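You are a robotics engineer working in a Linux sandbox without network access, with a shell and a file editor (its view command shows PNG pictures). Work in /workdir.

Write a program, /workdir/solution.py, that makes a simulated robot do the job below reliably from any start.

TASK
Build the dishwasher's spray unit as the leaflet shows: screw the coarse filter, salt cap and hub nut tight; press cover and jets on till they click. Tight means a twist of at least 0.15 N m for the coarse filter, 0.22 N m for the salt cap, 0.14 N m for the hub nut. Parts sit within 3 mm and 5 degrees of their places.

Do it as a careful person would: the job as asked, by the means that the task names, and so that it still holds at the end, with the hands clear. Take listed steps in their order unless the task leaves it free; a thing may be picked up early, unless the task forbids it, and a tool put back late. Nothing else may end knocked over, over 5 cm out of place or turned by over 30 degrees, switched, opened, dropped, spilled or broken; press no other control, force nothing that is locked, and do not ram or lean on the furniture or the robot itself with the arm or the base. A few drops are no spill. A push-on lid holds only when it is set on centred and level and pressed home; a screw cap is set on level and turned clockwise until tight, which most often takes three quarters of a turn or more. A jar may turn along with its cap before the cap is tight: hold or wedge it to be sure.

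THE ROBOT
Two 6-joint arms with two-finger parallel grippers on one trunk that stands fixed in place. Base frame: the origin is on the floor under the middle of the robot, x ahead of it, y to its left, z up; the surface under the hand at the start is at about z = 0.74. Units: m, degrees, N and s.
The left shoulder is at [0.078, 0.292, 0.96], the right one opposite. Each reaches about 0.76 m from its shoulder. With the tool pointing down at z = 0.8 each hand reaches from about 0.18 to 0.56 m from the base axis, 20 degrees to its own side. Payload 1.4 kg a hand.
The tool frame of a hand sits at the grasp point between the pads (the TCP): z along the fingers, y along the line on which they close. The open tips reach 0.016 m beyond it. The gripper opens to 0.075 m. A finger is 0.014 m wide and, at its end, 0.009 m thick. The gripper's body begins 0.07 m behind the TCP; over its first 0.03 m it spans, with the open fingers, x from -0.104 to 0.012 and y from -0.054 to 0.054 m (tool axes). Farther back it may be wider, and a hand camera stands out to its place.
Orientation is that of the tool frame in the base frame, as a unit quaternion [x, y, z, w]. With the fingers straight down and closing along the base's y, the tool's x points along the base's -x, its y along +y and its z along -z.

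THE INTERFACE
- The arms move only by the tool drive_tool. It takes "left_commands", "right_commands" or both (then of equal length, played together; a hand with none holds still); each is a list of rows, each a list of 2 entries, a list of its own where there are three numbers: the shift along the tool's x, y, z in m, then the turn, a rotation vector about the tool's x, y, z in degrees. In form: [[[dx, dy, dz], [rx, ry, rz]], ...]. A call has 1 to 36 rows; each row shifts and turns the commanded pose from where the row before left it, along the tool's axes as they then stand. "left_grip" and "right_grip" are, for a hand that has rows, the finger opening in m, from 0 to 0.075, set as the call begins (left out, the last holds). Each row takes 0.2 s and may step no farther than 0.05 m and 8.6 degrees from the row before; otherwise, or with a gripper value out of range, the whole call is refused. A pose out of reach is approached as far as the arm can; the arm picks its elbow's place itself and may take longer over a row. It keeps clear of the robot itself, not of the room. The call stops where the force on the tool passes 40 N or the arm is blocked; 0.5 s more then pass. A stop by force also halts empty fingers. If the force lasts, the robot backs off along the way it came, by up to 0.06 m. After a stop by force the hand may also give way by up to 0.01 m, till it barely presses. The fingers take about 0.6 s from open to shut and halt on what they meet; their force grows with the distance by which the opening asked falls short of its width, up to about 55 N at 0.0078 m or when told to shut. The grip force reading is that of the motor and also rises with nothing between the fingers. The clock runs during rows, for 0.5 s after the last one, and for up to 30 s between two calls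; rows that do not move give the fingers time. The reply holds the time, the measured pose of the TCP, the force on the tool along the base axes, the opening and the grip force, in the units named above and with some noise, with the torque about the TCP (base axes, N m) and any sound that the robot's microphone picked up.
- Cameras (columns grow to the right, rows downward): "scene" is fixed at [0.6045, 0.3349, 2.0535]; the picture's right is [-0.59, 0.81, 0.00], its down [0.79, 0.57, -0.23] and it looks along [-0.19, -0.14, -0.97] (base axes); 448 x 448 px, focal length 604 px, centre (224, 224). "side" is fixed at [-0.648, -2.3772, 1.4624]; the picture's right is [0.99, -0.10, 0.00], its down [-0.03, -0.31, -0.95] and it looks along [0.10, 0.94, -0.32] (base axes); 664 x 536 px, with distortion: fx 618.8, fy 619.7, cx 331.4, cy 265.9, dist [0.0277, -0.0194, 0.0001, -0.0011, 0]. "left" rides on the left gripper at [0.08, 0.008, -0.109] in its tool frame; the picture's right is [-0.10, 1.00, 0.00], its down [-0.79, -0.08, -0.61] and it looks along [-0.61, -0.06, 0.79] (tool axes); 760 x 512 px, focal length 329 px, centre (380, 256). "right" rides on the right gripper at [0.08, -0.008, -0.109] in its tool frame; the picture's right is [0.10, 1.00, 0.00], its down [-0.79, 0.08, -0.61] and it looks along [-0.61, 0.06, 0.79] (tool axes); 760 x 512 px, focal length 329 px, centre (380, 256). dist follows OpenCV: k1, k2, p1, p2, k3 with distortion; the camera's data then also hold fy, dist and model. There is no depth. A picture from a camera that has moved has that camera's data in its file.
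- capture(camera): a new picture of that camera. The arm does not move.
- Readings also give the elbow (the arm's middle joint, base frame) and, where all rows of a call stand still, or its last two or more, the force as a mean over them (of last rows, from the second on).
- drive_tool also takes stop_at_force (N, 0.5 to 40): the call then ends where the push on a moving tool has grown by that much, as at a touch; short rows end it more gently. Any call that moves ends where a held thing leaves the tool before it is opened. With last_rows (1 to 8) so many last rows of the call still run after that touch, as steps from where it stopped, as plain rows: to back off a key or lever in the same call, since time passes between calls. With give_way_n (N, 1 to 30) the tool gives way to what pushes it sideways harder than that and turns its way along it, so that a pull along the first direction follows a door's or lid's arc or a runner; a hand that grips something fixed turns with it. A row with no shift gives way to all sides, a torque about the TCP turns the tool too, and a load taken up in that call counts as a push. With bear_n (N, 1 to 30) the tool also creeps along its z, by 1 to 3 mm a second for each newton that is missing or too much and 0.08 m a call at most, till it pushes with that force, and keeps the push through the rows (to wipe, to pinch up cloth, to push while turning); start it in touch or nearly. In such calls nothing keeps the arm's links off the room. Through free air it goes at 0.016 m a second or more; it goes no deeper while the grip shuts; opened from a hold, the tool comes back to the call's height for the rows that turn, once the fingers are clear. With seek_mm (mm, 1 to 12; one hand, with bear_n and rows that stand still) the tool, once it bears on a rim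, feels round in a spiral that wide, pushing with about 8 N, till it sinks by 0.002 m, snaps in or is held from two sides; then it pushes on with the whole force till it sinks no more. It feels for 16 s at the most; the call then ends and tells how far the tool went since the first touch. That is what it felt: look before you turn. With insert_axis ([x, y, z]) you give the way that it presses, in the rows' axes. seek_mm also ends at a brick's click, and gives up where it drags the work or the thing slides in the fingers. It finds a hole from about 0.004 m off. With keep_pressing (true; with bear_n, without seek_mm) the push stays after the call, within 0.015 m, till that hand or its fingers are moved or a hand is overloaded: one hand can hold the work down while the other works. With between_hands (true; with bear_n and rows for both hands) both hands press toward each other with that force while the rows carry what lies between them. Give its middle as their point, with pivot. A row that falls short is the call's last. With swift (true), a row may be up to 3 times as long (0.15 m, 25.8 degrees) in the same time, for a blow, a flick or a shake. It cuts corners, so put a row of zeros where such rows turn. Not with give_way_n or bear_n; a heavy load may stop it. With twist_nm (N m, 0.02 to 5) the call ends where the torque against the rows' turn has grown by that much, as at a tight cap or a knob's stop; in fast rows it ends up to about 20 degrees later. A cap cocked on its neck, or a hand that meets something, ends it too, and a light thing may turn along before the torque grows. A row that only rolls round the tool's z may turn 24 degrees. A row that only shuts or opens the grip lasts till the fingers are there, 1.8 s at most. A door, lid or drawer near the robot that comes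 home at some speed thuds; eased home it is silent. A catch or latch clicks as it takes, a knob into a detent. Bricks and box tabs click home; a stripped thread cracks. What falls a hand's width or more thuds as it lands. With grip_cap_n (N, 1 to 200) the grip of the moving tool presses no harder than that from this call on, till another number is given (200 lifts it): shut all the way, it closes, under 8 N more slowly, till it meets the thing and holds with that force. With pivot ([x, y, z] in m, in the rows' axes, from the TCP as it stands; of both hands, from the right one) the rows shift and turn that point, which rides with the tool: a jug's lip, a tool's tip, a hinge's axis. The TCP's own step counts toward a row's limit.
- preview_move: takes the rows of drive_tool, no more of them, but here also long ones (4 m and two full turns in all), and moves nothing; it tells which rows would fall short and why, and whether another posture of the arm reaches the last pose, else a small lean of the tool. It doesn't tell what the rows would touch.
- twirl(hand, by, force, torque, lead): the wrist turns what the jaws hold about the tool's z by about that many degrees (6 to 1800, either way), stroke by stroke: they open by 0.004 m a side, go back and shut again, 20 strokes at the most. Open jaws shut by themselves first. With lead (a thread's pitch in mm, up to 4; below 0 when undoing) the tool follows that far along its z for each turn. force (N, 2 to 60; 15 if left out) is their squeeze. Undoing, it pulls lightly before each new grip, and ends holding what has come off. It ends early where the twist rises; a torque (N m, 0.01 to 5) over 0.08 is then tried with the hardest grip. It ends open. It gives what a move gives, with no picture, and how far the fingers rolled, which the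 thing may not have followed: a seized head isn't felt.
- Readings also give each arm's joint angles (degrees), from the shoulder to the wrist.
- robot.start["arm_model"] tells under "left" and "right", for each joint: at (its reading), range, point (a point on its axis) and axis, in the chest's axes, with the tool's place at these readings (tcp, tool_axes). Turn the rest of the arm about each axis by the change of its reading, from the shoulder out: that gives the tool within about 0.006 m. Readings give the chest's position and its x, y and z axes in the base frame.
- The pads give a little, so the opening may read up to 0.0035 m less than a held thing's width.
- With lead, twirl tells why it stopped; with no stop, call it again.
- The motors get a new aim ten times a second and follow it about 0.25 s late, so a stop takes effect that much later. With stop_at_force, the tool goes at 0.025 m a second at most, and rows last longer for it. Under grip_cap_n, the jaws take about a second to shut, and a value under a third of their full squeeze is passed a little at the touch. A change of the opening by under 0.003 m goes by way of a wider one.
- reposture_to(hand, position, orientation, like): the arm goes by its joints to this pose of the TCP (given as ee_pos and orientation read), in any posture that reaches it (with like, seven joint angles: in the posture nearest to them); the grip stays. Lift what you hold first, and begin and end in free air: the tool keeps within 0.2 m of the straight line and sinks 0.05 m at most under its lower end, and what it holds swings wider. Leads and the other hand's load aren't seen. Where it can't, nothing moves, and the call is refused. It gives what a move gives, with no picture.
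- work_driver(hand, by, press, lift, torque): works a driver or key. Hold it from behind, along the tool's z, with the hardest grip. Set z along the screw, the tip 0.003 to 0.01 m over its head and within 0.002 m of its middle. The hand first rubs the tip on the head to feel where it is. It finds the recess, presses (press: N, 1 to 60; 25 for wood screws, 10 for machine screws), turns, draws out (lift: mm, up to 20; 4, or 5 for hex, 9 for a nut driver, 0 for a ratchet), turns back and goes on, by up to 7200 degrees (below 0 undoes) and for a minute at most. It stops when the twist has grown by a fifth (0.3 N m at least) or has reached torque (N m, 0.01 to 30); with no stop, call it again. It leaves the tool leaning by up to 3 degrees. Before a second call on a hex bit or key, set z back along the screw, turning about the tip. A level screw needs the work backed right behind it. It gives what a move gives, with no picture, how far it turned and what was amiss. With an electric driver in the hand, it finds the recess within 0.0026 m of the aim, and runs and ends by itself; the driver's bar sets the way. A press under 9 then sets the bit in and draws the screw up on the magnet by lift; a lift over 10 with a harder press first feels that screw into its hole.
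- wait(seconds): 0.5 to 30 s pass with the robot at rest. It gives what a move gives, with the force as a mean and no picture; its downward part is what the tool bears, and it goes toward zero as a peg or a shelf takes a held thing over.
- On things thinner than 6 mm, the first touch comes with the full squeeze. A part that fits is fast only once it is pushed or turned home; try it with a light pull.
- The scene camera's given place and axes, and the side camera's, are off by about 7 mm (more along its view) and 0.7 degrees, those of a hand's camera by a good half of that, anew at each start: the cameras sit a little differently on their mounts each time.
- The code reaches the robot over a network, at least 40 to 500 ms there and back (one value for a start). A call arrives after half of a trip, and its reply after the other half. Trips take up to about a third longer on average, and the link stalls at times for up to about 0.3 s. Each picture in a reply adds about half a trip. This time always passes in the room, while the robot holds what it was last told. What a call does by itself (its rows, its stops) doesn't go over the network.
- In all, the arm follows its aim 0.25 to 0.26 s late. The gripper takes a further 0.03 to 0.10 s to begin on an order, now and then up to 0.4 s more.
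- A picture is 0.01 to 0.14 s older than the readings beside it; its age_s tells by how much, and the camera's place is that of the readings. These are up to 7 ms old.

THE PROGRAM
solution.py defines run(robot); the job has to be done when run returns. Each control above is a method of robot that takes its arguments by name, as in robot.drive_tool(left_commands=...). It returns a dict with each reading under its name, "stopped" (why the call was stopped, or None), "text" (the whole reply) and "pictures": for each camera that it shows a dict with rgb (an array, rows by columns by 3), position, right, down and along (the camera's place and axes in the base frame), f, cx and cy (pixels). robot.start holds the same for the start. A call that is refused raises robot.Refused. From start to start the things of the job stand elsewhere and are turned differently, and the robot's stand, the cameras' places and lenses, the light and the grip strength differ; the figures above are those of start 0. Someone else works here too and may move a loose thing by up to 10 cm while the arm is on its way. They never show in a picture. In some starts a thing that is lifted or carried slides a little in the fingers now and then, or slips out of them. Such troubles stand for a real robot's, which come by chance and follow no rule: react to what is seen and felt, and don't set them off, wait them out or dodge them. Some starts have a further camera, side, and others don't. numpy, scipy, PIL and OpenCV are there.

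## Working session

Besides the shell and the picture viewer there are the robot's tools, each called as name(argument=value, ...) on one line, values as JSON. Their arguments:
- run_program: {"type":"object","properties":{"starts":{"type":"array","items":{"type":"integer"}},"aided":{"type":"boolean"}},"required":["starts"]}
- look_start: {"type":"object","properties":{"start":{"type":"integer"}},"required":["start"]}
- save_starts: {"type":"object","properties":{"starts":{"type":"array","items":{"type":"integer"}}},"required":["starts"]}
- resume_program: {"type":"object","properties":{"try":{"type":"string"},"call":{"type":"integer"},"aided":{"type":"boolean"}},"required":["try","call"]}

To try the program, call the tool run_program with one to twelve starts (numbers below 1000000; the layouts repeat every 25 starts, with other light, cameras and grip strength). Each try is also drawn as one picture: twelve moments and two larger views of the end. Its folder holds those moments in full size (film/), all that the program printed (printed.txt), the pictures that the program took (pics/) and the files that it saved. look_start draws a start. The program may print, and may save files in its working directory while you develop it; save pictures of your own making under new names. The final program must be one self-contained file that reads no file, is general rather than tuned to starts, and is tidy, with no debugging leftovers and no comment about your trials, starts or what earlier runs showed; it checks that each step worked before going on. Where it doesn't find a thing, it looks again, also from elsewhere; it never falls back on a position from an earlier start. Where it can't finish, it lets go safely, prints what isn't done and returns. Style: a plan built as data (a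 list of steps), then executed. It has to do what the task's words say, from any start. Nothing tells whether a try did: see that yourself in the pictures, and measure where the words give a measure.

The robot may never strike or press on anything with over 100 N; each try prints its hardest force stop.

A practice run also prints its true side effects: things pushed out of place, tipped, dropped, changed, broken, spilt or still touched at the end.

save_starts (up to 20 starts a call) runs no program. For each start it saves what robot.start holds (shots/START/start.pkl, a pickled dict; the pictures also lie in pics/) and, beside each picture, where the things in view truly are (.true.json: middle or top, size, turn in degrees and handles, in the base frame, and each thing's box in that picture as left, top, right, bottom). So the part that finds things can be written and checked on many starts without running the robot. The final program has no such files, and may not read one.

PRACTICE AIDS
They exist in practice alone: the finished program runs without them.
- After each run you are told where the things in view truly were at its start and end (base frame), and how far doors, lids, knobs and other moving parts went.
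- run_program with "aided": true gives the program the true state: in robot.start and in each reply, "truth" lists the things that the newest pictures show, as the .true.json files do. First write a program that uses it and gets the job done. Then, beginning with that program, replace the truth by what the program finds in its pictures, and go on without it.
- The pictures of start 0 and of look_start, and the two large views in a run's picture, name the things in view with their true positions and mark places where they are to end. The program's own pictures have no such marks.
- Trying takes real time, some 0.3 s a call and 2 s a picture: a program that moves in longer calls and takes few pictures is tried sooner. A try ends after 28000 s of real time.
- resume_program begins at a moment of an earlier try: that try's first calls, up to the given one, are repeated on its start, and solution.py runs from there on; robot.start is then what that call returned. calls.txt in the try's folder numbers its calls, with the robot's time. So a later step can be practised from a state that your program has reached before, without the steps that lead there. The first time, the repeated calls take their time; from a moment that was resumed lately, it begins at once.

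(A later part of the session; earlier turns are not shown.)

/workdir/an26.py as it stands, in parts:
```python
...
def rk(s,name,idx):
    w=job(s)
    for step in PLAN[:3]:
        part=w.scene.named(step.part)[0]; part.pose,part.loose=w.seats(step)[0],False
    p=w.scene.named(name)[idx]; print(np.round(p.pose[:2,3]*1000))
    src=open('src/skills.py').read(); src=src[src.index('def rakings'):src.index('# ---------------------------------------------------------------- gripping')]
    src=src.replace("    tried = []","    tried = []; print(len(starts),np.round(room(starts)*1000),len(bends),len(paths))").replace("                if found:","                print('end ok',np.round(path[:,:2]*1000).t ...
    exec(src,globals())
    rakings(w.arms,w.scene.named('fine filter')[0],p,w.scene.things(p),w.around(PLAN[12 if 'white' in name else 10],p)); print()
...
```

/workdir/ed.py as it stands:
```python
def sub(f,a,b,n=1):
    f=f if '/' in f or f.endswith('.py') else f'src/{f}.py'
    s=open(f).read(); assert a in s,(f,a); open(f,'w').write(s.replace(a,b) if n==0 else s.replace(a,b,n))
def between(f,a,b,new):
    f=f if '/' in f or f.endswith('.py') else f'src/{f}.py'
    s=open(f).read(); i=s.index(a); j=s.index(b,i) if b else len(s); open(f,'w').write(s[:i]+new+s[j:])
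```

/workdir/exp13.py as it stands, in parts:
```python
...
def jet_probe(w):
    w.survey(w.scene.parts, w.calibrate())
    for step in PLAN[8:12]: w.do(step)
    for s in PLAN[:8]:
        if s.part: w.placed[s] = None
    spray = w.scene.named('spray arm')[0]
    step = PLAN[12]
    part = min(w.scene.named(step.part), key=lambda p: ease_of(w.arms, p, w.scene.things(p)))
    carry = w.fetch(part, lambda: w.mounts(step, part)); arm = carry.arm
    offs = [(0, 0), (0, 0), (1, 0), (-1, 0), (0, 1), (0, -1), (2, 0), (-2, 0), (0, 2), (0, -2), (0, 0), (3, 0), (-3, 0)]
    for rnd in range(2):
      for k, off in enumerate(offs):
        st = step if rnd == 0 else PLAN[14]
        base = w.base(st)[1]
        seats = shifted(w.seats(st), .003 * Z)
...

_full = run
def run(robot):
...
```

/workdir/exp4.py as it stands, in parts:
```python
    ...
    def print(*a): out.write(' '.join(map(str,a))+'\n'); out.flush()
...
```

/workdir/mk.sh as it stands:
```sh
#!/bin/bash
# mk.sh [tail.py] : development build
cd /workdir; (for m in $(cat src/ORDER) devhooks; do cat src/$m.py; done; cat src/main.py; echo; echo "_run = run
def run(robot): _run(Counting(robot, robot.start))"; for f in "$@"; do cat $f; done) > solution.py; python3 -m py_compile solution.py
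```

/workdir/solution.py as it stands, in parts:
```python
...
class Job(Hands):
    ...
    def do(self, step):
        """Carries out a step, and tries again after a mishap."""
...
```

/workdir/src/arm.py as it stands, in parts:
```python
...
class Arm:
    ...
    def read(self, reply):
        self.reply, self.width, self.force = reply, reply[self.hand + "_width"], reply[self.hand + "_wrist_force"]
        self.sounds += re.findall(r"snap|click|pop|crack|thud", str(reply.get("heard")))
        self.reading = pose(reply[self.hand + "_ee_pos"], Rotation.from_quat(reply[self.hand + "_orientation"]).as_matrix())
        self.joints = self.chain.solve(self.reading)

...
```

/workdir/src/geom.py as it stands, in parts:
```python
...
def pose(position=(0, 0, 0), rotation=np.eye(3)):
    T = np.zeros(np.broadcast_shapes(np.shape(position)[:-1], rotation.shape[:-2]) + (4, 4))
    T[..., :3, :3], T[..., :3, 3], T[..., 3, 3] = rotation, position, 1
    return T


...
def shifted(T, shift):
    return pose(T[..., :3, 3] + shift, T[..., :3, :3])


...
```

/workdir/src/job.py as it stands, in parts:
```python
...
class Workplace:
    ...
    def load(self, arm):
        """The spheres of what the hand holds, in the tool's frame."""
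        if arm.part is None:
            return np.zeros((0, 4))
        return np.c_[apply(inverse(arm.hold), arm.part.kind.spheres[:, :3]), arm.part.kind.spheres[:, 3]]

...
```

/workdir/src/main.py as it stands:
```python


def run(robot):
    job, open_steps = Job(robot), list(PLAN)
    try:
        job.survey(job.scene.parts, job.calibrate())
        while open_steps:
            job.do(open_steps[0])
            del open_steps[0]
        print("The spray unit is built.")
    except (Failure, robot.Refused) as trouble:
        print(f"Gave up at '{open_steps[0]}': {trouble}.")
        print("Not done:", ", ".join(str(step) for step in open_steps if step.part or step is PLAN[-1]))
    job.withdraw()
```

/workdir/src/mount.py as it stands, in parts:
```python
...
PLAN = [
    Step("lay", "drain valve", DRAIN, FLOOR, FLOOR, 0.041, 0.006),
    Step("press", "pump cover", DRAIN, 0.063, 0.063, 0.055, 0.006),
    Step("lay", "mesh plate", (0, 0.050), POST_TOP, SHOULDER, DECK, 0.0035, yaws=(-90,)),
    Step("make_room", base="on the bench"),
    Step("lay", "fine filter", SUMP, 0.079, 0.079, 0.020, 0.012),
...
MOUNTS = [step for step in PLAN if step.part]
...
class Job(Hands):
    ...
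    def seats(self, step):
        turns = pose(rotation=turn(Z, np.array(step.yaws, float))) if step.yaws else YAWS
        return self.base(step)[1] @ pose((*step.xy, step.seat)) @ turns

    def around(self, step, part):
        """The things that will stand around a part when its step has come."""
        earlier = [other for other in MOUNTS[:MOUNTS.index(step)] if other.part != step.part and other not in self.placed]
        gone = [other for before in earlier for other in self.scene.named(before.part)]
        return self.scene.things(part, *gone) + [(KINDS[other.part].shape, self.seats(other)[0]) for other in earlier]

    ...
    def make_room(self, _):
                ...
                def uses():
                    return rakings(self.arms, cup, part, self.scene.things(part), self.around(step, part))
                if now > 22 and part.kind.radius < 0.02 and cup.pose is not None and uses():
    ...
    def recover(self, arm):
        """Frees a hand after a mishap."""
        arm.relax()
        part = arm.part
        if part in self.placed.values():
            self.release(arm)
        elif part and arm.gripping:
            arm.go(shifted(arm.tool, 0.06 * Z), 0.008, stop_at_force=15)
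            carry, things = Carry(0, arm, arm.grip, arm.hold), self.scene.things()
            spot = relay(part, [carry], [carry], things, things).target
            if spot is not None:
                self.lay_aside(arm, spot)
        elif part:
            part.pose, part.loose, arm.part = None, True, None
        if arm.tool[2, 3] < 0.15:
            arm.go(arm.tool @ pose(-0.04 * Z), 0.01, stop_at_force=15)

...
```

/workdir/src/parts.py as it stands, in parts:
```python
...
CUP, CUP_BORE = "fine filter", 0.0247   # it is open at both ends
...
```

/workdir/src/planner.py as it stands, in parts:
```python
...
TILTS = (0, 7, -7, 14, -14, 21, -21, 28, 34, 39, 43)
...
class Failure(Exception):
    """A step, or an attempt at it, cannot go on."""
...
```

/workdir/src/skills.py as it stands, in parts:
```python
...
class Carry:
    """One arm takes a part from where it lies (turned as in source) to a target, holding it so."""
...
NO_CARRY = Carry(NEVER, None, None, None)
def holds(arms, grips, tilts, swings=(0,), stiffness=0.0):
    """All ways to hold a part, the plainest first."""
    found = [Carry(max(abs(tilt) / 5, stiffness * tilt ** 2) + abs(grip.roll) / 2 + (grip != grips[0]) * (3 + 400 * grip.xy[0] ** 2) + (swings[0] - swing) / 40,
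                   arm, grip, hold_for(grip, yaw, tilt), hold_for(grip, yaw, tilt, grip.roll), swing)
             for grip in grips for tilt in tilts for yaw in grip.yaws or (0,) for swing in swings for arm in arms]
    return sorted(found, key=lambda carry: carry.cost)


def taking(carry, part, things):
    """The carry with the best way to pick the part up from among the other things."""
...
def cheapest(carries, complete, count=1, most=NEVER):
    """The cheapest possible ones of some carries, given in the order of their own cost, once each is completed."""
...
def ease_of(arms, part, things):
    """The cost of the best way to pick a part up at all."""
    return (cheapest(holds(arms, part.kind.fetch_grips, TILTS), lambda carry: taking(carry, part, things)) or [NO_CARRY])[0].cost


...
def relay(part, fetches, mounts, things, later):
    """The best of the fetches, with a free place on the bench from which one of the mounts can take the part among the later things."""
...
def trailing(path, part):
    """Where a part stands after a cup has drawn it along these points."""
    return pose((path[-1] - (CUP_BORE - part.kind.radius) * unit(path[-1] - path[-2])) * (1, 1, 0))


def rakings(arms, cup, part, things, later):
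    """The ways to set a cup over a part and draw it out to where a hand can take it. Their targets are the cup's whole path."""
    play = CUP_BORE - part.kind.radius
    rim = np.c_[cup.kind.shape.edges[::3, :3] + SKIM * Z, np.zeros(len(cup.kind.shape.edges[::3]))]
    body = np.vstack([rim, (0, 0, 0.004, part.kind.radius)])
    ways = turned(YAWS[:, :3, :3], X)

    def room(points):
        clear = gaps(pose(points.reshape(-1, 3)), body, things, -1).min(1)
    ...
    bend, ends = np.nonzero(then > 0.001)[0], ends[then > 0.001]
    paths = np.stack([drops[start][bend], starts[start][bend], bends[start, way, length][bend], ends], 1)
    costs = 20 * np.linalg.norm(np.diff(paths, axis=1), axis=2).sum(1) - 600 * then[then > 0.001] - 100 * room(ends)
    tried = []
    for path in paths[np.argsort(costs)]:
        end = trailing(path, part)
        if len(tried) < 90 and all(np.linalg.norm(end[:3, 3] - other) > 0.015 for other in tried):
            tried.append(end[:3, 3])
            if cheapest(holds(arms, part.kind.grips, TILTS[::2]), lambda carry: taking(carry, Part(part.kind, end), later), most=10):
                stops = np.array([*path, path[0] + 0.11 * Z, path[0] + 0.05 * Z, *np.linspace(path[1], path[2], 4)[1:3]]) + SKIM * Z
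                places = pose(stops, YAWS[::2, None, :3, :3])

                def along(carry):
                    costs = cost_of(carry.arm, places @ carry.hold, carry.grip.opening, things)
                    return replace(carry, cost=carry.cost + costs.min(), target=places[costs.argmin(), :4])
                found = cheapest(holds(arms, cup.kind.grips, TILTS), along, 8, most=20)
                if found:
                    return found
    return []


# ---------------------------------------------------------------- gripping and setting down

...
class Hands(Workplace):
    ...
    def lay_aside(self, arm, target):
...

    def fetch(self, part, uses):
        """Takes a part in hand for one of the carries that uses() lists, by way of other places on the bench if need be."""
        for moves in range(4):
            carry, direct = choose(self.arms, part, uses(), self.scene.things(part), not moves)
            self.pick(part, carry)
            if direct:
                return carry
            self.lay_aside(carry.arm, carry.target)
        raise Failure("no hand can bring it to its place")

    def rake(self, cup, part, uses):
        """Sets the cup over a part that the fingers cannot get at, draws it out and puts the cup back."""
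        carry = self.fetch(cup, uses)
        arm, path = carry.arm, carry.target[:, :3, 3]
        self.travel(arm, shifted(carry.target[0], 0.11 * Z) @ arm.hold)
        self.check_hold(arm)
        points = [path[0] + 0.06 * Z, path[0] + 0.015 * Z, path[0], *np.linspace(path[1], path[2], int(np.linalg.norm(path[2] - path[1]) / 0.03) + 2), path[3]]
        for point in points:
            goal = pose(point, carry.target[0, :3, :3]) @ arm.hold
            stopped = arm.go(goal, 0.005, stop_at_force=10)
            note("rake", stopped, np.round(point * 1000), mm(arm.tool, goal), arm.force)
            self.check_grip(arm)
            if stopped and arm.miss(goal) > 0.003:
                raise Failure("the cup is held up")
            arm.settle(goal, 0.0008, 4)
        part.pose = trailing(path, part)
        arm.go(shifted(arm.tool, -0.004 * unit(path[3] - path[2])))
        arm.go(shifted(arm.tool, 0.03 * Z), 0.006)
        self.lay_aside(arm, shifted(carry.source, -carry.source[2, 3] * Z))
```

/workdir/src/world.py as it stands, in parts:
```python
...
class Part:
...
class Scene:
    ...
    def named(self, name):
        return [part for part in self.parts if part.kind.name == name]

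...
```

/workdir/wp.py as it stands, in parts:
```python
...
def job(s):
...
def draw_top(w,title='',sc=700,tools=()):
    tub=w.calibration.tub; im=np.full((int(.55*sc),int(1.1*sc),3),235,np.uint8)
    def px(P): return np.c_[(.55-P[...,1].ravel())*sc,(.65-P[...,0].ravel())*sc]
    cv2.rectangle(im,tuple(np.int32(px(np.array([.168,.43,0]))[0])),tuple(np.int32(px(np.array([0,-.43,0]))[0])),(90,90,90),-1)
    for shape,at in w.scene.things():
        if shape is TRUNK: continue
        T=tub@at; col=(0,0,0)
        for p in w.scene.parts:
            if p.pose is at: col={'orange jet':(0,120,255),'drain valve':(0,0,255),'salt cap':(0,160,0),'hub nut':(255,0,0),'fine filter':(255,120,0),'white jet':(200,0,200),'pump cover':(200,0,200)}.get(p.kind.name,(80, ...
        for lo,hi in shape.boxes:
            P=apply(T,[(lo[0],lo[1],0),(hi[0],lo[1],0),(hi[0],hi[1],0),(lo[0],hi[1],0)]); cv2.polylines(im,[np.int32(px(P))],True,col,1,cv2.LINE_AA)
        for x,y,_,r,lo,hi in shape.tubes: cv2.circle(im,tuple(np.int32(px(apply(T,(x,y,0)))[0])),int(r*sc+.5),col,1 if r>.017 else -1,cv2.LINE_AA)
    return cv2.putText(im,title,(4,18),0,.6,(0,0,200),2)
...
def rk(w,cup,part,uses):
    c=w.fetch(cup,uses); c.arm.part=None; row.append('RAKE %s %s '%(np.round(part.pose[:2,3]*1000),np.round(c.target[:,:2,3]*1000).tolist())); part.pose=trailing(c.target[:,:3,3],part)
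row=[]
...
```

View /workdir/tmp/a.png

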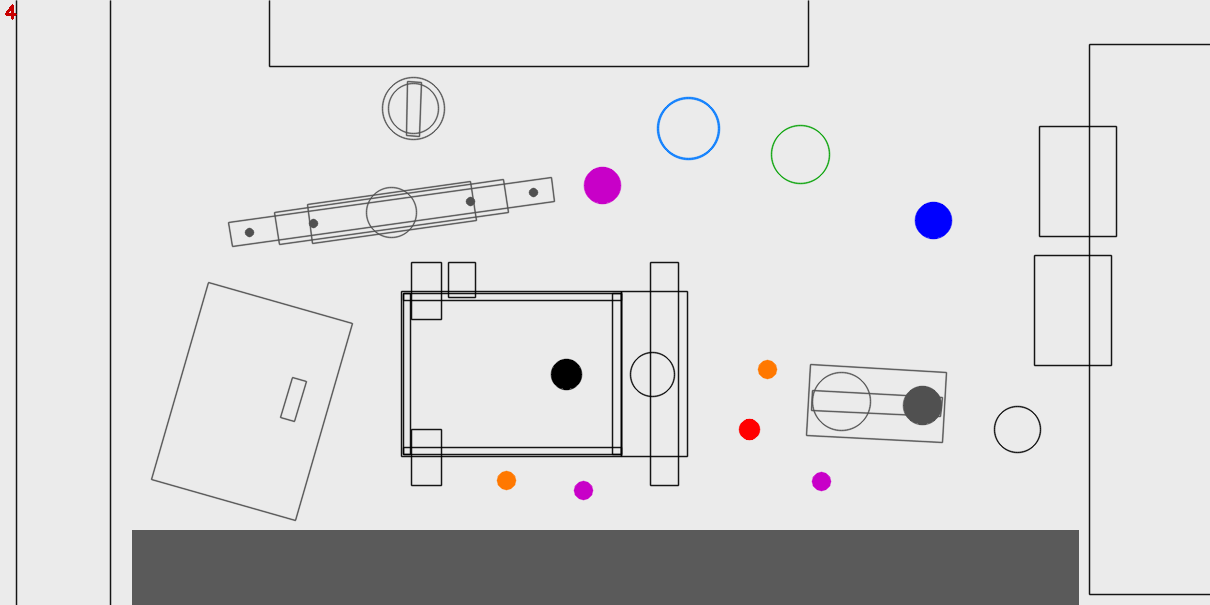

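```bash
cd /workdir; cat > an36.py <<'E'
from wp import *
import wp
w=job(4)
for step in PLAN[:3]:
    part=w.scene.named(step.part)[0]; part.pose,part.loose,w.placed[step]=w.seats(step)[0],False,part
cup=w.scene.named(CUP)[0]
o=w.scene.named('orange jet')[0]; o.pose=pose((-.082,.208,0))
part=w.scene.named('white jet')[1]; step=MOUNTS[-1]
things=w.scene.things(part); later=w.around(step,part)
print(ease_of(w.arms,part,things),ease_of(w.arms,part,later))
src=open('src/skills.py').read(); src=src[src.index('def rakings'):src.index('# ---------------------------------------------------------------- gripping')]
src=src.replace("            if cheapest(holds(arms, part.kind.grips, TILTS[::2])","            print(np.round(path[:,:2]*1000).tolist(), (cheapest(holds(arms, part.kind.grips, TILTS[::2]), lambda carry: taking(carry, Part(part.kind, end), later)) or [NO_CARRY])[0].cost)\n            if cheapest(holds(arms, part.kind.grips, TILTS[::2])").replace("                if found:","                print('  along',(cheapest(holds(arms, cup.kind.grips, TILTS), along) or [NO_CARRY])[0].cost)\n                if found:")
exec(src)
print(len(rakings(w.arms,cup,part,things,later)))
E
python3 an36.py | head -70
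```

```text
1000.0 1000.0
[[-108.0, -15.0], [-108.0, -15.0], [-108.0, 0.0], [-108.0, -25.0]] 1000.0
[[-108.0, -15.0], [-108.0, -15.0], [-108.0, 0.0], [-108.0, 25.0]] 1000.0
[[-108.0, -11.0], [-108.0, -11.0], [-108.0, -41.0], [-108.0, -16.0]] 1000.0
[[-108.0, -15.0], [-108.0, -15.0], [-108.0, 0.0], [-108.0, 50.0]] 1000.0
[[-108.0, -15.0], [-108.0, -15.0], [-108.0, 15.0], [-108.0, 65.0]] 1000.0
[[-108.0, -15.0], [-108.0, -15.0], [-108.0, 75.0], [-108.0, 50.0]] 1000.0
[[-111.0, -15.0], [-111.0, -15.0], [-111.0, -120.0], [-86.0, -163.0]] 7.293877177040317
  along 0.5443490703864806
6
```

```bash
cd /workdir; cat > tmp/e.py <<'E'
from ed import *
sub('mount',"return rakings(self.arms, cup, part, self.scene.things(part), self.around(step, part))","return rakings(self.arms, cup, part, self.scene.things(part, cup), self.around(step, part))")
sub('skills',"        self.lay_aside(arm, shifted(carry.source, -carry.source[2, 3] * Z))","        self.put_down(arm)")
sub('skills',"    def fetch(self, part, uses):",'''    def put_down(self, arm):
        """Lays the held part on any free place of the bench."""
        carry, things = Carry(0, arm, arm.grip, arm.hold), self.scene.things()
        spot = relay(arm.part, [carry], [carry], things, things).target
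        if spot is None:
            raise Failure("there is no free place for it")
        self.lay_aside(arm, spot)

    def fetch(self, part, uses):''')
between('mount',"            carry, things = Carry(0, arm, arm.grip, arm.hold)","        elif part:","            self.put_down(arm)\n")
sub('wp.py',"part.pose=trailing(c.target[:,:3,3],part)","part.pose=trailing(c.target[:,:3,3],part); cup.pose=None; c.arm.part,c.arm.grip,c.arm.hold=cup,c.grip,c.hold; w.put_down(c.arm)")
E
python3 tmp/e.py 2>&1 || PYTHONPATH=. python3 tmp/e.py; python3 wp.py 4 & python3 wp.py 10; wait
python3 - <<'E'
import pickle
for s in (21,24,9,2,1,13,20,0,7,8): print(s, pickle.load(open(f'/workdir/shots/{s}/start.pkl','rb'))['left_ee_pos'])
E
cat tmp/w0.txt tmp/w1.txt | cut -c1-250
```

```text
10 31s >pump:r17 mesh:L10 [ >fine:l15 RAKE [-127.   39.] [[-112.0, 39.0], [-111.0, 39.0], [-111.0, 204.0], [-68.0, 229.0]]  ] >coarse:r10 salt:R6s70 hub:R6t10
4 55s >mesh:l19 mesh:L14 [ >fine:r8 >fine:l3 RAKE [-97.  55.] [[-111.0, 56.0], [-111.0, 56.0], [-111.0, 191.0], [-68.0, 216.0]]  >fine:l2 RAKE [-106.  -15.] [[-111.0, -15.0], [-111.0, -15.0], [-111.0, -120.0], [-86.0, -163.0]]  ] coarse:L6t10 salt:R6t10s150 >white:r12 >white:r12
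21 [0.2675, 0.452, 1.0149]
24 [0.279, 0.4362, 1.0156]
9 [0.2659, 0.0654, 1.0161]
2 [0.3049, 0.1357, 1.0162]
1 [0.2561, 0.0964, 1.0156]
13 [0.2551, 0.0974, 1.016]
20 [0.3013, 0.1412, 1.0159]
0 [0.2788, 0.1839, 1.0158]
7 [0.2641, 0.0727, 1.0161]
8 [0.2692, 0.4509, 1.0149]
0 35s mesh:L11 [ >fine:l7 RAKE [-93.  42.] [[-108.0, 43.0], [-111.0, 43.0], [-111.0, 193.0], [-68.0, 218.0]]  ] >coarse:l9t28 >salt:r10 salt:L4s150 >orange:r10
1 14s [ ] >coarse:l8 salt:R8t10s150 >white:r8
2 16s [ ] >coarse:r6a >salt:r9 salt:L4s150
3 35s >pump:r11 [ >orange:r9 ] >fine:r13t43 >fine:l12t39 >coarse:l21r-7 salt:R8t10s150 >bearing:r15 >spray:l16t34P >hub:r9 >orange:r6
4 46s >mesh:l19 mesh:L14 [ >fine:r8 >fine:l3 RAKE [-97.  55.] [[-111.0, 56.0], [-111.0, 56.0], [-111.0, 191.0], [-68.0, 216.0]]  ] coarse:L6t10 salt:R6t10s150 FAIL white jet[-106.  -15.] >white:r12
5 20s [ >orange:r41 ] >fine:r12 coarse:L7t10 salt:R6t10s150 >hub:r7
6 29s mesh:L10 [ >fine:l9 RAKE [-101.   55.] [[-111.0, 55.0], [-111.0, 55.0], [-111.0, 190.0], [-68.0, 215.0]]  ] >coarse:r9 salt:R6t10s150
7 20s drain:R11 >pump:l15 [ >white:r8 ] >fine:r17t39 coarse:L6t10 salt:R8t10s150 >hub:r7 >orange:r7 >white:r12t34
8 30s >pump:r8 [ >white:l19a ] >fine:l10t34 >coarse:r9 salt:L5t10 >bearing:r11 >spray:l14P >hub:r11t28
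9 25s [ ] >coarse:r12t34 >salt:r12t28 salt:L4s150 >bearing:r12 >spray:l14t28P >orange:r10
10 30s >pump:r17 mesh:L10 [ >fine:l15 RAKE [-127.   39.] [[-112.0, 39.0], [-111.0, 39.0], [-111.0, 204.0], [-68.0, 229.0]]  ] >coarse:r10 salt:R6s70 hub:R6t10
11 19s drain:R11 [ ] >fine:l11t34 >coarse:r13t28 >salt:r14t28 salt:L4s150 >spray:l12P >orange:r10 >white:r9
12 25s drain:R11 >pump:r19t34 >mesh:l11 [ ] >coarse:r10t28 >salt:r11t28 salt:L4s150 >spray:l14P >hub:r7 >orange:l12t34 >white:r7
13 24s >mesh:l9 [ >white:l12 ] >salt:r7 salt:L4s150 >hub:r7
14 21s pump:L12 [ ] >coarse:l13t39 >salt:r12t34 salt:L4s150 >hub:r7 >orange:r13 >white:r8
15 24s >pump:l16t34 [ ] fine:L12 >coarse:r9a salt:R8s70 >hub:r8 >orange:r9 >white:r7
16 29s >drain:r17t39 >pump:r25r15t43 pump:R27t34 [ >salt:l12 ] >fine:l14t43 coarse:L6t10 salt:L5t10 >bearing:r12 >spray:l15t34P >hub:r8
17 31s >mesh:l11 [ ] >fine:l11t34 >coarse:l6 salt:L4s150 >bearing:r12 >spray:l13P >hub:r7 >orange:r13a
18 22s mesh:L14 [ >orange:l13 ] >coarse:r8 salt:R6s70 hub:R6t10
19 16s >drain:r6 [ ] >coarse:l12t39 >salt:r12 salt:L4s150 >spray:l14t28P
20 37s >pump:r9 mesh:L14 [ >fine:l10t34 RAKE [ 91. -32.] [[106.0, -32.0], [107.0, -32.0], [130.0, 7.0], [130.0, 32.0]]  ] >fine:l10t28 coarse:L7t10 >salt:r12t34 salt:L4s150 >spray:l13P >hub:r7 white:R15
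21 11s [ ] >salt:r11t28 salt:L4s150
22 35s >pump:r16 >mesh:l19t39 mesh:L31t34W [ ] >coarse:r11a coarse:R6t10 salt:R6s70 >spray:r24t28P orange:R14
23 34s >mesh:l14 mesh:L10 [ ] >fine:r13t34 >coarse:r12t34 salt:R5s110 >spray:l13P hub:R8t10 >orange:r15a >orange:r10t28 >white:r12
24 17s [ ] >salt:l8 salt:L4s150 >hub:r11 >orange:r6
```

```bash
cd /workdir; python3 - <<'E'
from ed import *
sub('exp13.py',"""    for step in PLAN[8:12]: w.do(step)
    for s in PLAN[:8]:
        if s.part: w.placed[s] = None
""","""    for s in PLAN[:8]:
        if s.part: w.placed[s] = object()
    for step in PLAN[8:12]: w.do(step)
""")
sub('exp13.py',"_full = run","PROBES = [[0.2675,0.452,1.0149],[0.279,0.4362,1.0156],[0.2659,0.0654,1.0161],[0.3049,0.1357,1.0162]]\n_full = run")
import pickle
for s in (4,5,22,16): print(s, pickle.load(open(f'/workdir/shots/{s}/start.pkl','rb'))['left_ee_pos'])
E
./mk.sh exp13.py; tail -12 solution.py
```

```text
4 [0.3072, 0.2993, 1.0148]
5 [0.3008, 0.1394, 1.015]
22 [0.3069, 0.2991, 0.8842]
16 [0.2823, 0.432, 1.014]
        arm.leaning = np.sign(arm.aim(shifted(arm.tool, .01 * Z)) - arm.aim(arm.tool))
        note('  UP', 'SNAP' if snapped else 'miss', arm.width, *log)
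        if not arm.gripping or rel_()[2] < 8: note('lost'); return

PROBES = [[0.2675,0.452,1.0149],[0.279,0.4362,1.0156],[0.2659,0.0654,1.0161],[0.3049,0.1357,1.0162]]
_full = run
def run(robot):
    x = robot.start["left_ee_pos"]
    if any(np.allclose(x, y, atol=0.003) for y in PROBES):
        try: jet_probe(Job(Counting(robot, robot.start)))
        except Failure as f: print('probe failed', f)
    else: _full(robot)
```

run_program(starts=[21,24,9,2,4,5,22,16])

```text
start 21: the program ran to its end; ended at 1642 s after 929 calls; force stops 0; side effects: sp jet1 is still touched; picture: runs/033_start21/film.png
truly, at the start (base frame, m): drain valve middle [0.335, -0.183, 0.751], turned 44.0 degrees; mesh plate middle [0.35, 0.435, 0.749], turned 167.0 degrees; fine filter middle [0.474, 0.291, 0.773], turned 54.0 degrees; salt seal middle [0.45, -0.082, 0.756], turned -97.0 degrees; bearing washer middle [0.442, -0.156, 0.757], turned -97.0 degrees; spray arm middle [0.559, 0.277, 0.749], turned -92.0 degrees; pump cover middle [0.456, 0.14, 0.748], turned 101.0 degrees; coarse filter middle [0.337, -0.047, 0.768], turned -53.0 degrees; salt cap middle [0.603, -0.051, 0.75], turned 144.0 degrees; hub nut middle [0.258, -0.143, 0.749], turned -30.0 degrees; orange jet middle [0.553, 0.082, 0.748], turned -57.0 degrees; orange jet middle [0.435, -0.209, 0.748], turned -157.0 degrees; white jet middle [0.506, 0.018, 0.746], turned 79.0 degrees; white jet middle [0.543, 0.028, 0.746], turned -43.0 degrees; crumb catcher middle [0.31, -0.275, 0.765], turned -90.0 degrees; washer rest middle [0.446, -0.114, 0.747], turned -97.0 degrees
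truly, at the end (base frame, m): drain valve middle [0.335, -0.183, 0.751], turned 44.0 degrees; mesh plate middle [0.35, 0.435, 0.749], turned 167.0 degrees; fine filter middle [0.474, 0.291, 0.773], turned 54.0 degrees; salt seal middle [0.45, -0.082, 0.756], turned -97.0 degrees; bearing washer middle [0.36, 0.135, 0.841], turned 108.0 degrees; spray arm middle [0.36, 0.135, 0.853], turned -84.0 degrees; pump cover middle [0.456, 0.14, 0.748], turned 101.0 degrees; coarse filter middle [0.337, -0.047, 0.768], turned -53.0 degrees; salt cap middle [0.603, -0.051, 0.75], turned 144.0 degrees; hub nut middle [0.36, 0.135, 0.87], turned 157.0 degrees; orange jet middle [0.553, 0.082, 0.748], turned -57.0 degrees; orange jet middle [0.352, 0.207, 0.88], turned -71.0 degrees; white jet middle [0.506, 0.018, 0.746], turned 79.0 degrees; white jet middle [0.543, 0.028, 0.746], turned -43.0 degrees; trap bottom middle [0.31, -0.365, 0.768], turned -78.0 degrees; crumb catcher middle [0.31, -0.275, 0.765], turned -90.0 degrees

start 24: the program ran to its end; ended at 657 s after 260 calls; force stops 0; side effects: none; picture: runs/033_start24/film.png
truly, at the start (base frame, m): drain valve middle [0.394, -0.151, 0.751], turned 110.0 degrees; mesh plate middle [0.318, 0.418, 0.749], turned 96.0 degrees; fine filter middle [0.546, 0.1, 0.773], turned 1.0 degrees; salt seal middle [0.419, -0.025, 0.756], turned -105.0 degrees; bearing washer middle [0.4, -0.097, 0.757], turned -105.0 degrees; spray arm middle [0.56, 0.325, 0.749], turned -92.0 degrees; pump cover middle [0.311, -0.118, 0.748], turned 8.0 degrees; coarse filter middle [0.476, 0.331, 0.768], turned 174.0 degrees; salt cap middle [0.517, 0.011, 0.75], turned -92.0 degrees; hub nut middle [0.591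, -0.095, 0.749], turned 28.0 degrees; orange jet middle [0.512, -0.105, 0.748], turned 54.0 degrees; white jet middle [0.296, -0.053, 0.746], turned -35.0 degrees; white jet middle [0.533, -0.185, 0.746], turned 164.0 degrees; crumb catcher middle [0.31, -0.275, 0.765], turned -90.0 degrees; washer rest middle [0.411, -0.056, 0.747], turned -105.0 degrees; trap body middle [0.418, -0.325, 0.779], turned 80.0 degrees
truly, at the end (base frame, m): drain valve middle [0.394, -0.151, 0.751], turned 110.0 degrees; mesh plate middle [0.318, 0.418, 0.749], turned 96.0 degrees; fine filter middle [0.546, 0.1, 0.773], turned 1.0 degrees; salt seal middle [0.419, -0.025, 0.756], turned -105.0 degrees; bearing washer middle [0.361, 0.135, 0.841], turned 161.0 degrees; spray arm middle [0.361, 0.135, 0.853], turned -90.0 degrees; pump cover middle [0.311, -0.118, 0.748], turned 8.0 degrees; salt cap middle [0.517, 0.011, 0.75], turned -92.0 degrees; hub nut middle [0.36, 0.135, 0.87], turned 53.0 degrees; orange jet middle [0.519, -0.158, 0.748], turned 63.0 degrees; orange jet middle [0.464, 0.17, 0.748], turned -27.0 degrees; white jet middle [0.296, -0.053, 0.746], turned -35.0 degrees; white jet middle [0.533, -0.185, 0.746], turned 164.0 degrees; washer rest middle [0.411, -0.056, 0.747], turned -105.0 degrees; large seal middle [0.535, -0.34, 0.758], turned -90.0 degrees; trap body middle [0.418, -0.325, 0.779], turned 80.0 degrees
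probe failed it is not where it was

start 9: the program crashed; ended at 1416 s after 763 calls; force stops 0; side effects: sp jet0 is still touched; picture: runs/033_start9/film.png
truly, at the start (base frame, m): drain valve middle [0.322, -0.175, 0.751], turned -37.0 degrees; mesh plate middle [0.423, 0.411, 0.749], turned -148.0 degrees; fine filter middle [0.55, 0.213, 0.773], turned -125.0 degrees; salt seal middle [0.505, -0.093, 0.756], turned -93.0 degrees; bearing washer middle [0.5, -0.167, 0.757], turned -93.0 degrees; spray arm middle [0.633, 0.354, 0.749], turned -89.0 degrees; pump cover middle [0.409, -0.009, 0.748], turned -117.0 degrees; coarse filter middle [0.612, -0.046, 0.768], turned -156.0 degrees; salt cap middle [0.634, -0.179, 0.75], turned -45.0 degrees; hub nut middle [0.363, -0.104, 0.749], turned -6.0 degrees; orange jet middle [0.326, -0.059, 0.748], turned 145.0 degrees; orange jet middle [0.318, 0.192, 0.748], turned -141.0 degrees; white jet middle [0.431, -0.19, 0.746], turned 6.0 degrees; white jet middle [0.331, -0.014, 0.746], turned -88.0 degrees; crumb catcher middle [0.36, -0.275, 0.765], turned -90.0 degrees; trap bottom middle [0.36, -0.365, 0.768], turned -78.0 degrees
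truly, at the end (base frame, m): drain valve middle [0.322, -0.175, 0.751], turned -37.0 degrees; mesh plate middle [0.423, 0.411, 0.749], turned -148.0 degrees; fine filter middle [0.55, 0.213, 0.773], turned -125.0 degrees; salt seal middle [0.504, -0.091, 0.756], turned -94.0 degrees; bearing washer middle [0.411, 0.135, 0.841], turned -44.0 degrees; spray arm middle [0.41, 0.136, 0.853], turned 113.0 degrees; pump cover middle [0.409, -0.009, 0.748], turned -117.0 degrees; coarse filter middle [0.612, -0.046, 0.768], turned -156.0 degrees; salt cap middle [0.634, -0.179, 0.75], turned -45.0 degrees; hub nut middle [0.41, 0.135, 0.87], turned 29.0 degrees; orange jet middle [0.408, 0.046, 0.861], turned 140.0 degrees; white jet middle [0.431, -0.19, 0.746], turned 6.0 degrees; white jet middle [0.331, -0.014, 0.746], turned -88.0 degrees; washer rest middle [0.502, -0.122, 0.747], turned -94.0 degrees; crumb catcher middle [0.36, -0.275, 0.765], turned -90.0 degrees; leaflet middle [0.78, 0.167, 0.873], turned -89.0 degrees
Traceback (most recent call last):
  File "solution.py", line 2065, in run
    try: jet_probe(Job(Counting(robot, robot.start)))
         ~~~~~~~~~^^^^^^^^^^^^^^^^^^^^^^^^^^^^^^^^^^^
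  File "solution.py", line 2032, in jet_probe
    dither(arm, goal); log.append(rel_())
    ~~~~~~^^^^^^^^^^^
  File "solution.py", line 1995, in dither
    arm.call(rows)
    ~~~~~~~~^^^^^^
  File "solution.py", line 820, in call
    self.read(self.robot.drive_tool(**{self.hand + "_commands": rows}, **({} if grip is None else {self.hand + "_grip": float(grip)}), **options))
              ~~~~~~~~~~~~~~~~~~~~~^^^^^^^^^^^^^^^^^^^^^^^^^^^^^^^^^^^^^^^^^^^^^^^^^^^^^^^^^^^^^^^^^^^^^^^^^^^^^^^^^^^^^^^^^^^^^^^^^^^^^^^^^^^^^^
  File "solution.py", line 1932, in call
    r = getattr(self._r, name)(**k); _dev["t"] = r.get("time_s", _dev["t"]); _dev["last"] = r
Refused: row 1 steps farther than a row can; nothing moved

start 2: the program ran to its end; ended at 1510 s after 908 calls; force stops 0; side effects: sp jet1 is still touched; picture: runs/033_start2/film.png
truly, at the start (base frame, m): drain valve middle [0.325, -0.035, 0.751], turned 83.0 degrees; mesh plate middle [0.348, 0.451, 0.749], turned -80.0 degrees; fine filter middle [0.469, 0.171, 0.773], turned -165.0 degrees; salt seal middle [0.415, -0.057, 0.756], turned -106.0 degrees; bearing washer middle [0.394, -0.128, 0.757], turned -106.0 degrees; spray arm middle [0.525, 0.412, 0.749], turned 79.0 degrees; pump cover middle [0.319, 0.061, 0.748], turned 5.0 degrees; coarse filter middle [0.532, -0.132, 0.768], turned 3.0 degrees; salt cap middle [0.533, -0.016, 0.75], turned 79.0 degrees; hub nut middle [0.315, -0.161, 0.749], turned 168.0 degrees; orange jet middle [0.521, 0.075, 0.748], turned -19.0 degrees; white jet middle [0.417, -0.182, 0.746], turned -5.0 degrees; white jet middle [0.242, -0.15, 0.746], turned 67.0 degrees; crumb catcher middle [0.26, -0.225, 0.765], turned -90.0 degrees; trap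 body middle [0.368, -0.275, 0.779], turned 80.0 degrees; washer rest middle [0.406, -0.087, 0.747], turned -106.0 degrees
truly, at the end (base frame, m): drain valve middle [0.325, -0.035, 0.751], turned 83.0 degrees; mesh plate middle [0.348, 0.451, 0.749], turned -80.0 degrees; fine filter middle [0.469, 0.171, 0.773], turned -165.0 degrees; salt seal middle [0.415, -0.055, 0.756], turned -106.0 degrees; spray arm middle [0.31, 0.185, 0.853], turned -122.0 degrees; pump cover middle [0.319, 0.061, 0.748], turned 5.0 degrees; coarse filter middle [0.532, -0.132, 0.768], turned 3.0 degrees; salt cap middle [0.533, -0.016, 0.75], turned 79.0 degrees; hub nut middle [0.31, 0.185, 0.87], turned -20.0 degrees; orange jet middle [0.273, 0.124, 0.879], turned 33.0 degrees; white jet middle [0.417, -0.182, 0.746], turned -5.0 degrees; white jet middle [0.242, -0.15, 0.746], turned 67.0 degrees; trap bottom middle [0.26, -0.315, 0.768], turned -78.0 degrees; washer rest middle [0.406, -0.086, 0.747], turned -107.0 degrees; trap body middle [0.368, -0.275, 0.779], turned 80.0 degrees; crumb catcher middle [0.26, -0.225, 0.765], turned -90.0 degrees

start 4: the program ran to its end; ended at 2194 s after 1034 calls; force stops 0; side effects: none; picture: runs/033_start4/film.png
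truly, at the start (base frame, m): drain valve middle [0.26, -0.131, 0.751], turned -138.0 degrees; mesh plate middle [0.285, 0.321, 0.749], turned -16.0 degrees; fine filter middle [0.533, -0.076, 0.773], turned -32.0 degrees; salt seal middle [0.285, -0.215, 0.756], turned -93.0 degrees; bearing washer middle [0.281, -0.289, 0.757], turned -93.0 degrees; spray arm middle [0.457, 0.194, 0.749], turned -82.0 degrees; pump cover middle [0.481, 0.002, 0.748], turned 100.0 degrees; coarse filter middle [0.551, 0.174, 0.768], turned -2.0 degrees; salt cap middle [0.51, -0.178, 0.75], turned 68.0 degrees; hub nut middle [0.45, -0.299, 0.749], turned -78.0 degrees; orange jet middle [0.213, 0.09, 0.748], turned 85.0 degrees; orange jet middle [0.314, -0.148, 0.748], turned 128.0 degrees; white jet middle [0.212, -0.197, 0.746], turned 97.0 degrees; white jet middle [0.204, 0.02, 0.746], turned 69.0 degrees; washer rest middle [0.283, -0.247, 0.747], turned -93.0 degrees; crumb catcher middle [0.26, -0.375, 0.765], turned -90.0 degrees
truly, at the end (base frame, m): drain valve middle [0.274, 0.075, 0.792], turned -29.0 degrees; mesh plate middle [0.31, 0.086, 0.824], turned -90.0 degrees; fine filter middle [0.31, 0.13, 0.793], turned -124.0 degrees; salt seal middle [0.31, -0.043, 0.817], turned -38.0 degrees; bearing washer middle [0.31, 0.036, 0.841], turned -86.0 degrees; spray arm middle [0.31, 0.035, 0.853], turned 90.0 degrees; pump cover middle [0.274, 0.075, 0.803], turned 88.0 degrees; coarse filter middle [0.31, 0.13, 0.814], turned 148.0 degrees; salt cap middle [0.31, -0.043, 0.83], turned 139.0 degrees; hub nut middle [0.31, 0.035, 0.87], turned -143.0 degrees; orange jet middle [0.311, -0.095, 0.865], turned -143.0 degrees; white jet middle [0.31, 0.107, 0.863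], turned 59.0 degrees; white jet middle [0.311, -0.037, 0.863], turned -127.0 degrees; crumb catcher middle [0.26, -0.375, 0.765], turned -90.0 degrees; trap bottom middle [0.26, -0.465, 0.768], turned -78.0 degrees; trap body middle [0.368, -0.425, 0.779], turned 80.0 degrees
The spray unit is built.

start 5: the program ran to its end; ended at 982 s after 423 calls; force stops 1, the hardest at 43 N; side effects: none; picture: runs/033_start5/film.png
truly, at the start (base frame, m): drain valve middle [0.331, -0.068, 0.751], turned 39.0 degrees; mesh plate middle [0.351, 0.391, 0.749], turned 98.0 degrees; fine filter middle [0.579, -0.078, 0.773], turned -37.0 degrees; salt seal middle [0.403, -0.072, 0.756], turned -76.0 degrees; bearing washer middle [0.421, -0.144, 0.757], turned -76.0 degrees; spray arm middle [0.538, 0.342, 0.749], turned 83.0 degrees; pump cover middle [0.459, 0.154, 0.748], turned 38.0 degrees; coarse filter middle [0.533, 0.1, 0.768], turned 3.0 degrees; salt cap middle [0.522, -0.226, 0.75], turned -137.0 degrees; hub nut middle [0.326, -0.179, 0.749], turned -78.0 degrees; orange jet middle [0.334, -0.016, 0.748], turned -27.0 degrees; orange jet middle [0.277, 0.182, 0.748], turned -4.0 degrees; white jet middle [0.538, 0.036, 0.746], turned -120.0 degrees; white jet middle [0.43, -0.203, 0.746], turned 49.0 degrees; crumb catcher middle [0.31, -0.275, 0.765], turned -90.0 degrees; washer rest middle [0.41, -0.103, 0.747], turned -76.0 degrees
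truly, at the end (base frame, m): drain valve middle [0.324, 0.175, 0.792], turned -80.0 degrees; mesh plate middle [0.36, 0.186, 0.824], turned -90.0 degrees; fine filter middle [0.36, 0.23, 0.793], turned 106.0 degrees; salt seal middle [0.36, 0.057, 0.825], turned -113.0 degrees; bearing washer middle [0.421, -0.144, 0.757], turned -76.0 degrees; spray arm middle [0.538, 0.342, 0.749], turned 83.0 degrees; coarse filter middle [0.36, 0.23, 0.814], turned 164.0 degrees; salt cap middle [0.522, -0.226, 0.75], turned -137.0 degrees; hub nut middle [0.326, -0.179, 0.749], turned -78.0 degrees; orange jet middle [0.334, -0.016, 0.748], turned -27.0 degrees; orange jet middle [0.267, -0.126, 0.748], turned -148.0 degrees; white jet middle [0.538, 0.036, 0.746], turned -120.0 degrees; white jet middle [0.43, -0.203, 0.746], turned 49.0 degrees; trap bottom middle [0.31, -0.365, 0.768], turned -78.0 degrees; crumb catcher middle [0.31, -0.275, 0.765], turned -90.0 degrees; trap body middle [0.418, -0.325, 0.779], turned 80.0 degrees
Gave up at 'lay salt seal': it does not sit home.
Not done: lay salt seal, screw salt cap, lay bearing washer, lay spray arm, screw hub nut, press orange jet, press orange jet, press white jet, press white jet, align spray arm

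start 22: the program ran to its end; ended at 1967 s after 1009 calls; force stops 0; side effects: none; picture: runs/033_start22/film.png
truly, at the start (base frame, m): drain valve middle [0.398, -0.325, 0.751], turned -132.0 degrees; mesh plate middle [0.638, 0.017, 0.749], turned -41.0 degrees; fine filter middle [0.485, -0.404, 0.773], turned 143.0 degrees; salt seal middle [0.357, -0.376, 0.756], turned -127.0 degrees; bearing washer middle [0.312, -0.435, 0.757], turned -127.0 degrees; spray arm middle [0.72, -0.12, 0.749], turned -131.0 degrees; pump cover middle [0.194, -0.401, 0.748], turned 115.0 degrees; coarse filter middle [0.281, -0.215, 0.768], turned -143.0 degrees; salt cap middle [0.282, -0.518, 0.75], turned 71.0 degrees; hub nut middle [0.348, -0.559, 0.749], turned 110.0 degrees; orange jet middle [0.406, -0.052, 0.748], turned -120.0 degrees; orange jet middle [0.546, -0.28, 0.748], turned 84.0 degrees; white jet middle [0.379, -0.488, 0.746], turned -47.0 degrees; washer rest middle [0.337, -0.401, 0.747], turned -127.0 degrees; leaflet middle [0.702, -0.411, 0.873], turned -135.0 degrees; crumb catcher middle [0.095, -0.414, 0.765], turned -135.0 degrees
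truly, at the end (base frame, m): mesh plate middle [0.456, -0.124, 0.824], turned -135.0 degrees; fine filter middle [0.489, -0.092, 0.793], turned 103.0 degrees; salt seal middle [0.365, -0.215, 0.817], turned -78.0 degrees; bearing washer middle [0.421, -0.16, 0.841], turned -22.0 degrees; spray arm middle [0.421, -0.16, 0.853], turned -136.0 degrees; coarse filter middle [0.488, -0.092, 0.814], turned 12.0 degrees; salt cap middle [0.366, -0.214, 0.83], turned 93.0 degrees; hub nut middle [0.421, -0.159, 0.87], turned 82.0 degrees; orange jet middle [0.514, -0.069, 0.865], turned 19.0 degrees; orange jet middle [0.328, -0.25, 0.864], turned 166.0 degrees; white jet middle [0.473, -0.109, 0.863], turned 64.0 degrees; white jet middle [0.37, -0.21, 0.863], turned 15.0 degrees; washer rest middle [0.337, -0.401, 0.747], turned -129.0 degrees; crumb catcher middle [0.095, -0.414, 0.765], turned -135.0 degrees; trap body middle [0.136, -0.525, 0.779], turned 35.0 degrees; trap bottom middle [0.032, -0.477, 0.768], turned -123.0 degrees
The spray unit is built.

start 16: the program ran to its end; ended at 1181 s after 548 calls; force stops 0; side effects: none; picture: runs/033_start16/film.png
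truly, at the start (base frame, m): drain valve middle [0.644, -0.033, 0.751], turned 168.0 degrees; mesh plate middle [0.521, 0.42, 0.749], turned 87.0 degrees; fine filter middle [0.58, -0.102, 0.773], turned -68.0 degrees; salt seal middle [0.491, -0.052, 0.756], turned -97.0 degrees; bearing washer middle [0.482, -0.125, 0.757], turned -97.0 degrees; spray arm middle [0.664, 0.339, 0.749], turned -86.0 degrees; pump cover middle [0.675, -0.09, 0.748], turned 5.0 degrees; coarse filter middle [0.4, -0.071, 0.768], turned 173.0 degrees; salt cap middle [0.581, 0.157, 0.75], turned -69.0 degrees; hub nut middle [0.329, -0.209, 0.749], turned -87.0 degrees; orange jet middle [0.462, -0.181, 0.748], turned 99.0 degrees; orange jet middle [0.348, 0.011, 0.748], turned 107.0 degrees; white jet middle [0.383, -0.194, 0.746], turned -159.0 degrees; white jet middle [0.376, -0.129, 0.746], turned 105.0 degrees; crumb catcher middle [0.41, -0.275, 0.765], turned -90.0 degrees; trap bottom middle [0.41, -0.365, 0.768], turned -78.0 degrees
truly, at the end (base frame, m): mesh plate middle [0.46, 0.184, 0.824], turned -90.0 degrees; fine filter middle [0.46, 0.23, 0.793], turned 47.0 degrees; salt seal middle [0.46, 0.057, 0.817], turned -89.0 degrees; bearing washer middle [0.481, -0.127, 0.757], turned -97.0 degrees; spray arm middle [0.664, 0.339, 0.749], turned -86.0 degrees; pump cover middle [0.424, 0.175, 0.803], turned 2.0 degrees; coarse filter middle [0.46, 0.23, 0.814], turned -15.0 degrees; salt cap middle [0.581, 0.157, 0.75], turned -69.0 degrees; hub nut middle [0.329, -0.209, 0.749], turned -87.0 degrees; orange jet middle [0.462, -0.181, 0.748], turned 99.0 degrees; orange jet middle [0.348, 0.011, 0.748], turned 107.0 degrees; white jet middle [0.383, -0.194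, 0.746], turned -159.0 degrees; white jet middle [0.376, -0.129, 0.746], turned 105.0 degrees; trap bottom middle [0.41, -0.365, 0.768], turned -78.0 degrees; crumb catcher middle [0.41, -0.275, 0.765], turned -90.0 degrees; trap body middle [0.518, -0.325, 0.779], turned 80.0 degrees
Gave up at 'screw salt cap': no hand can bring it to its place.
Not done: screw salt cap, lay bearing washer, lay spray arm, screw hub nut, press orange jet, press orange jet, press white jet, press white jet, align spray arm
```

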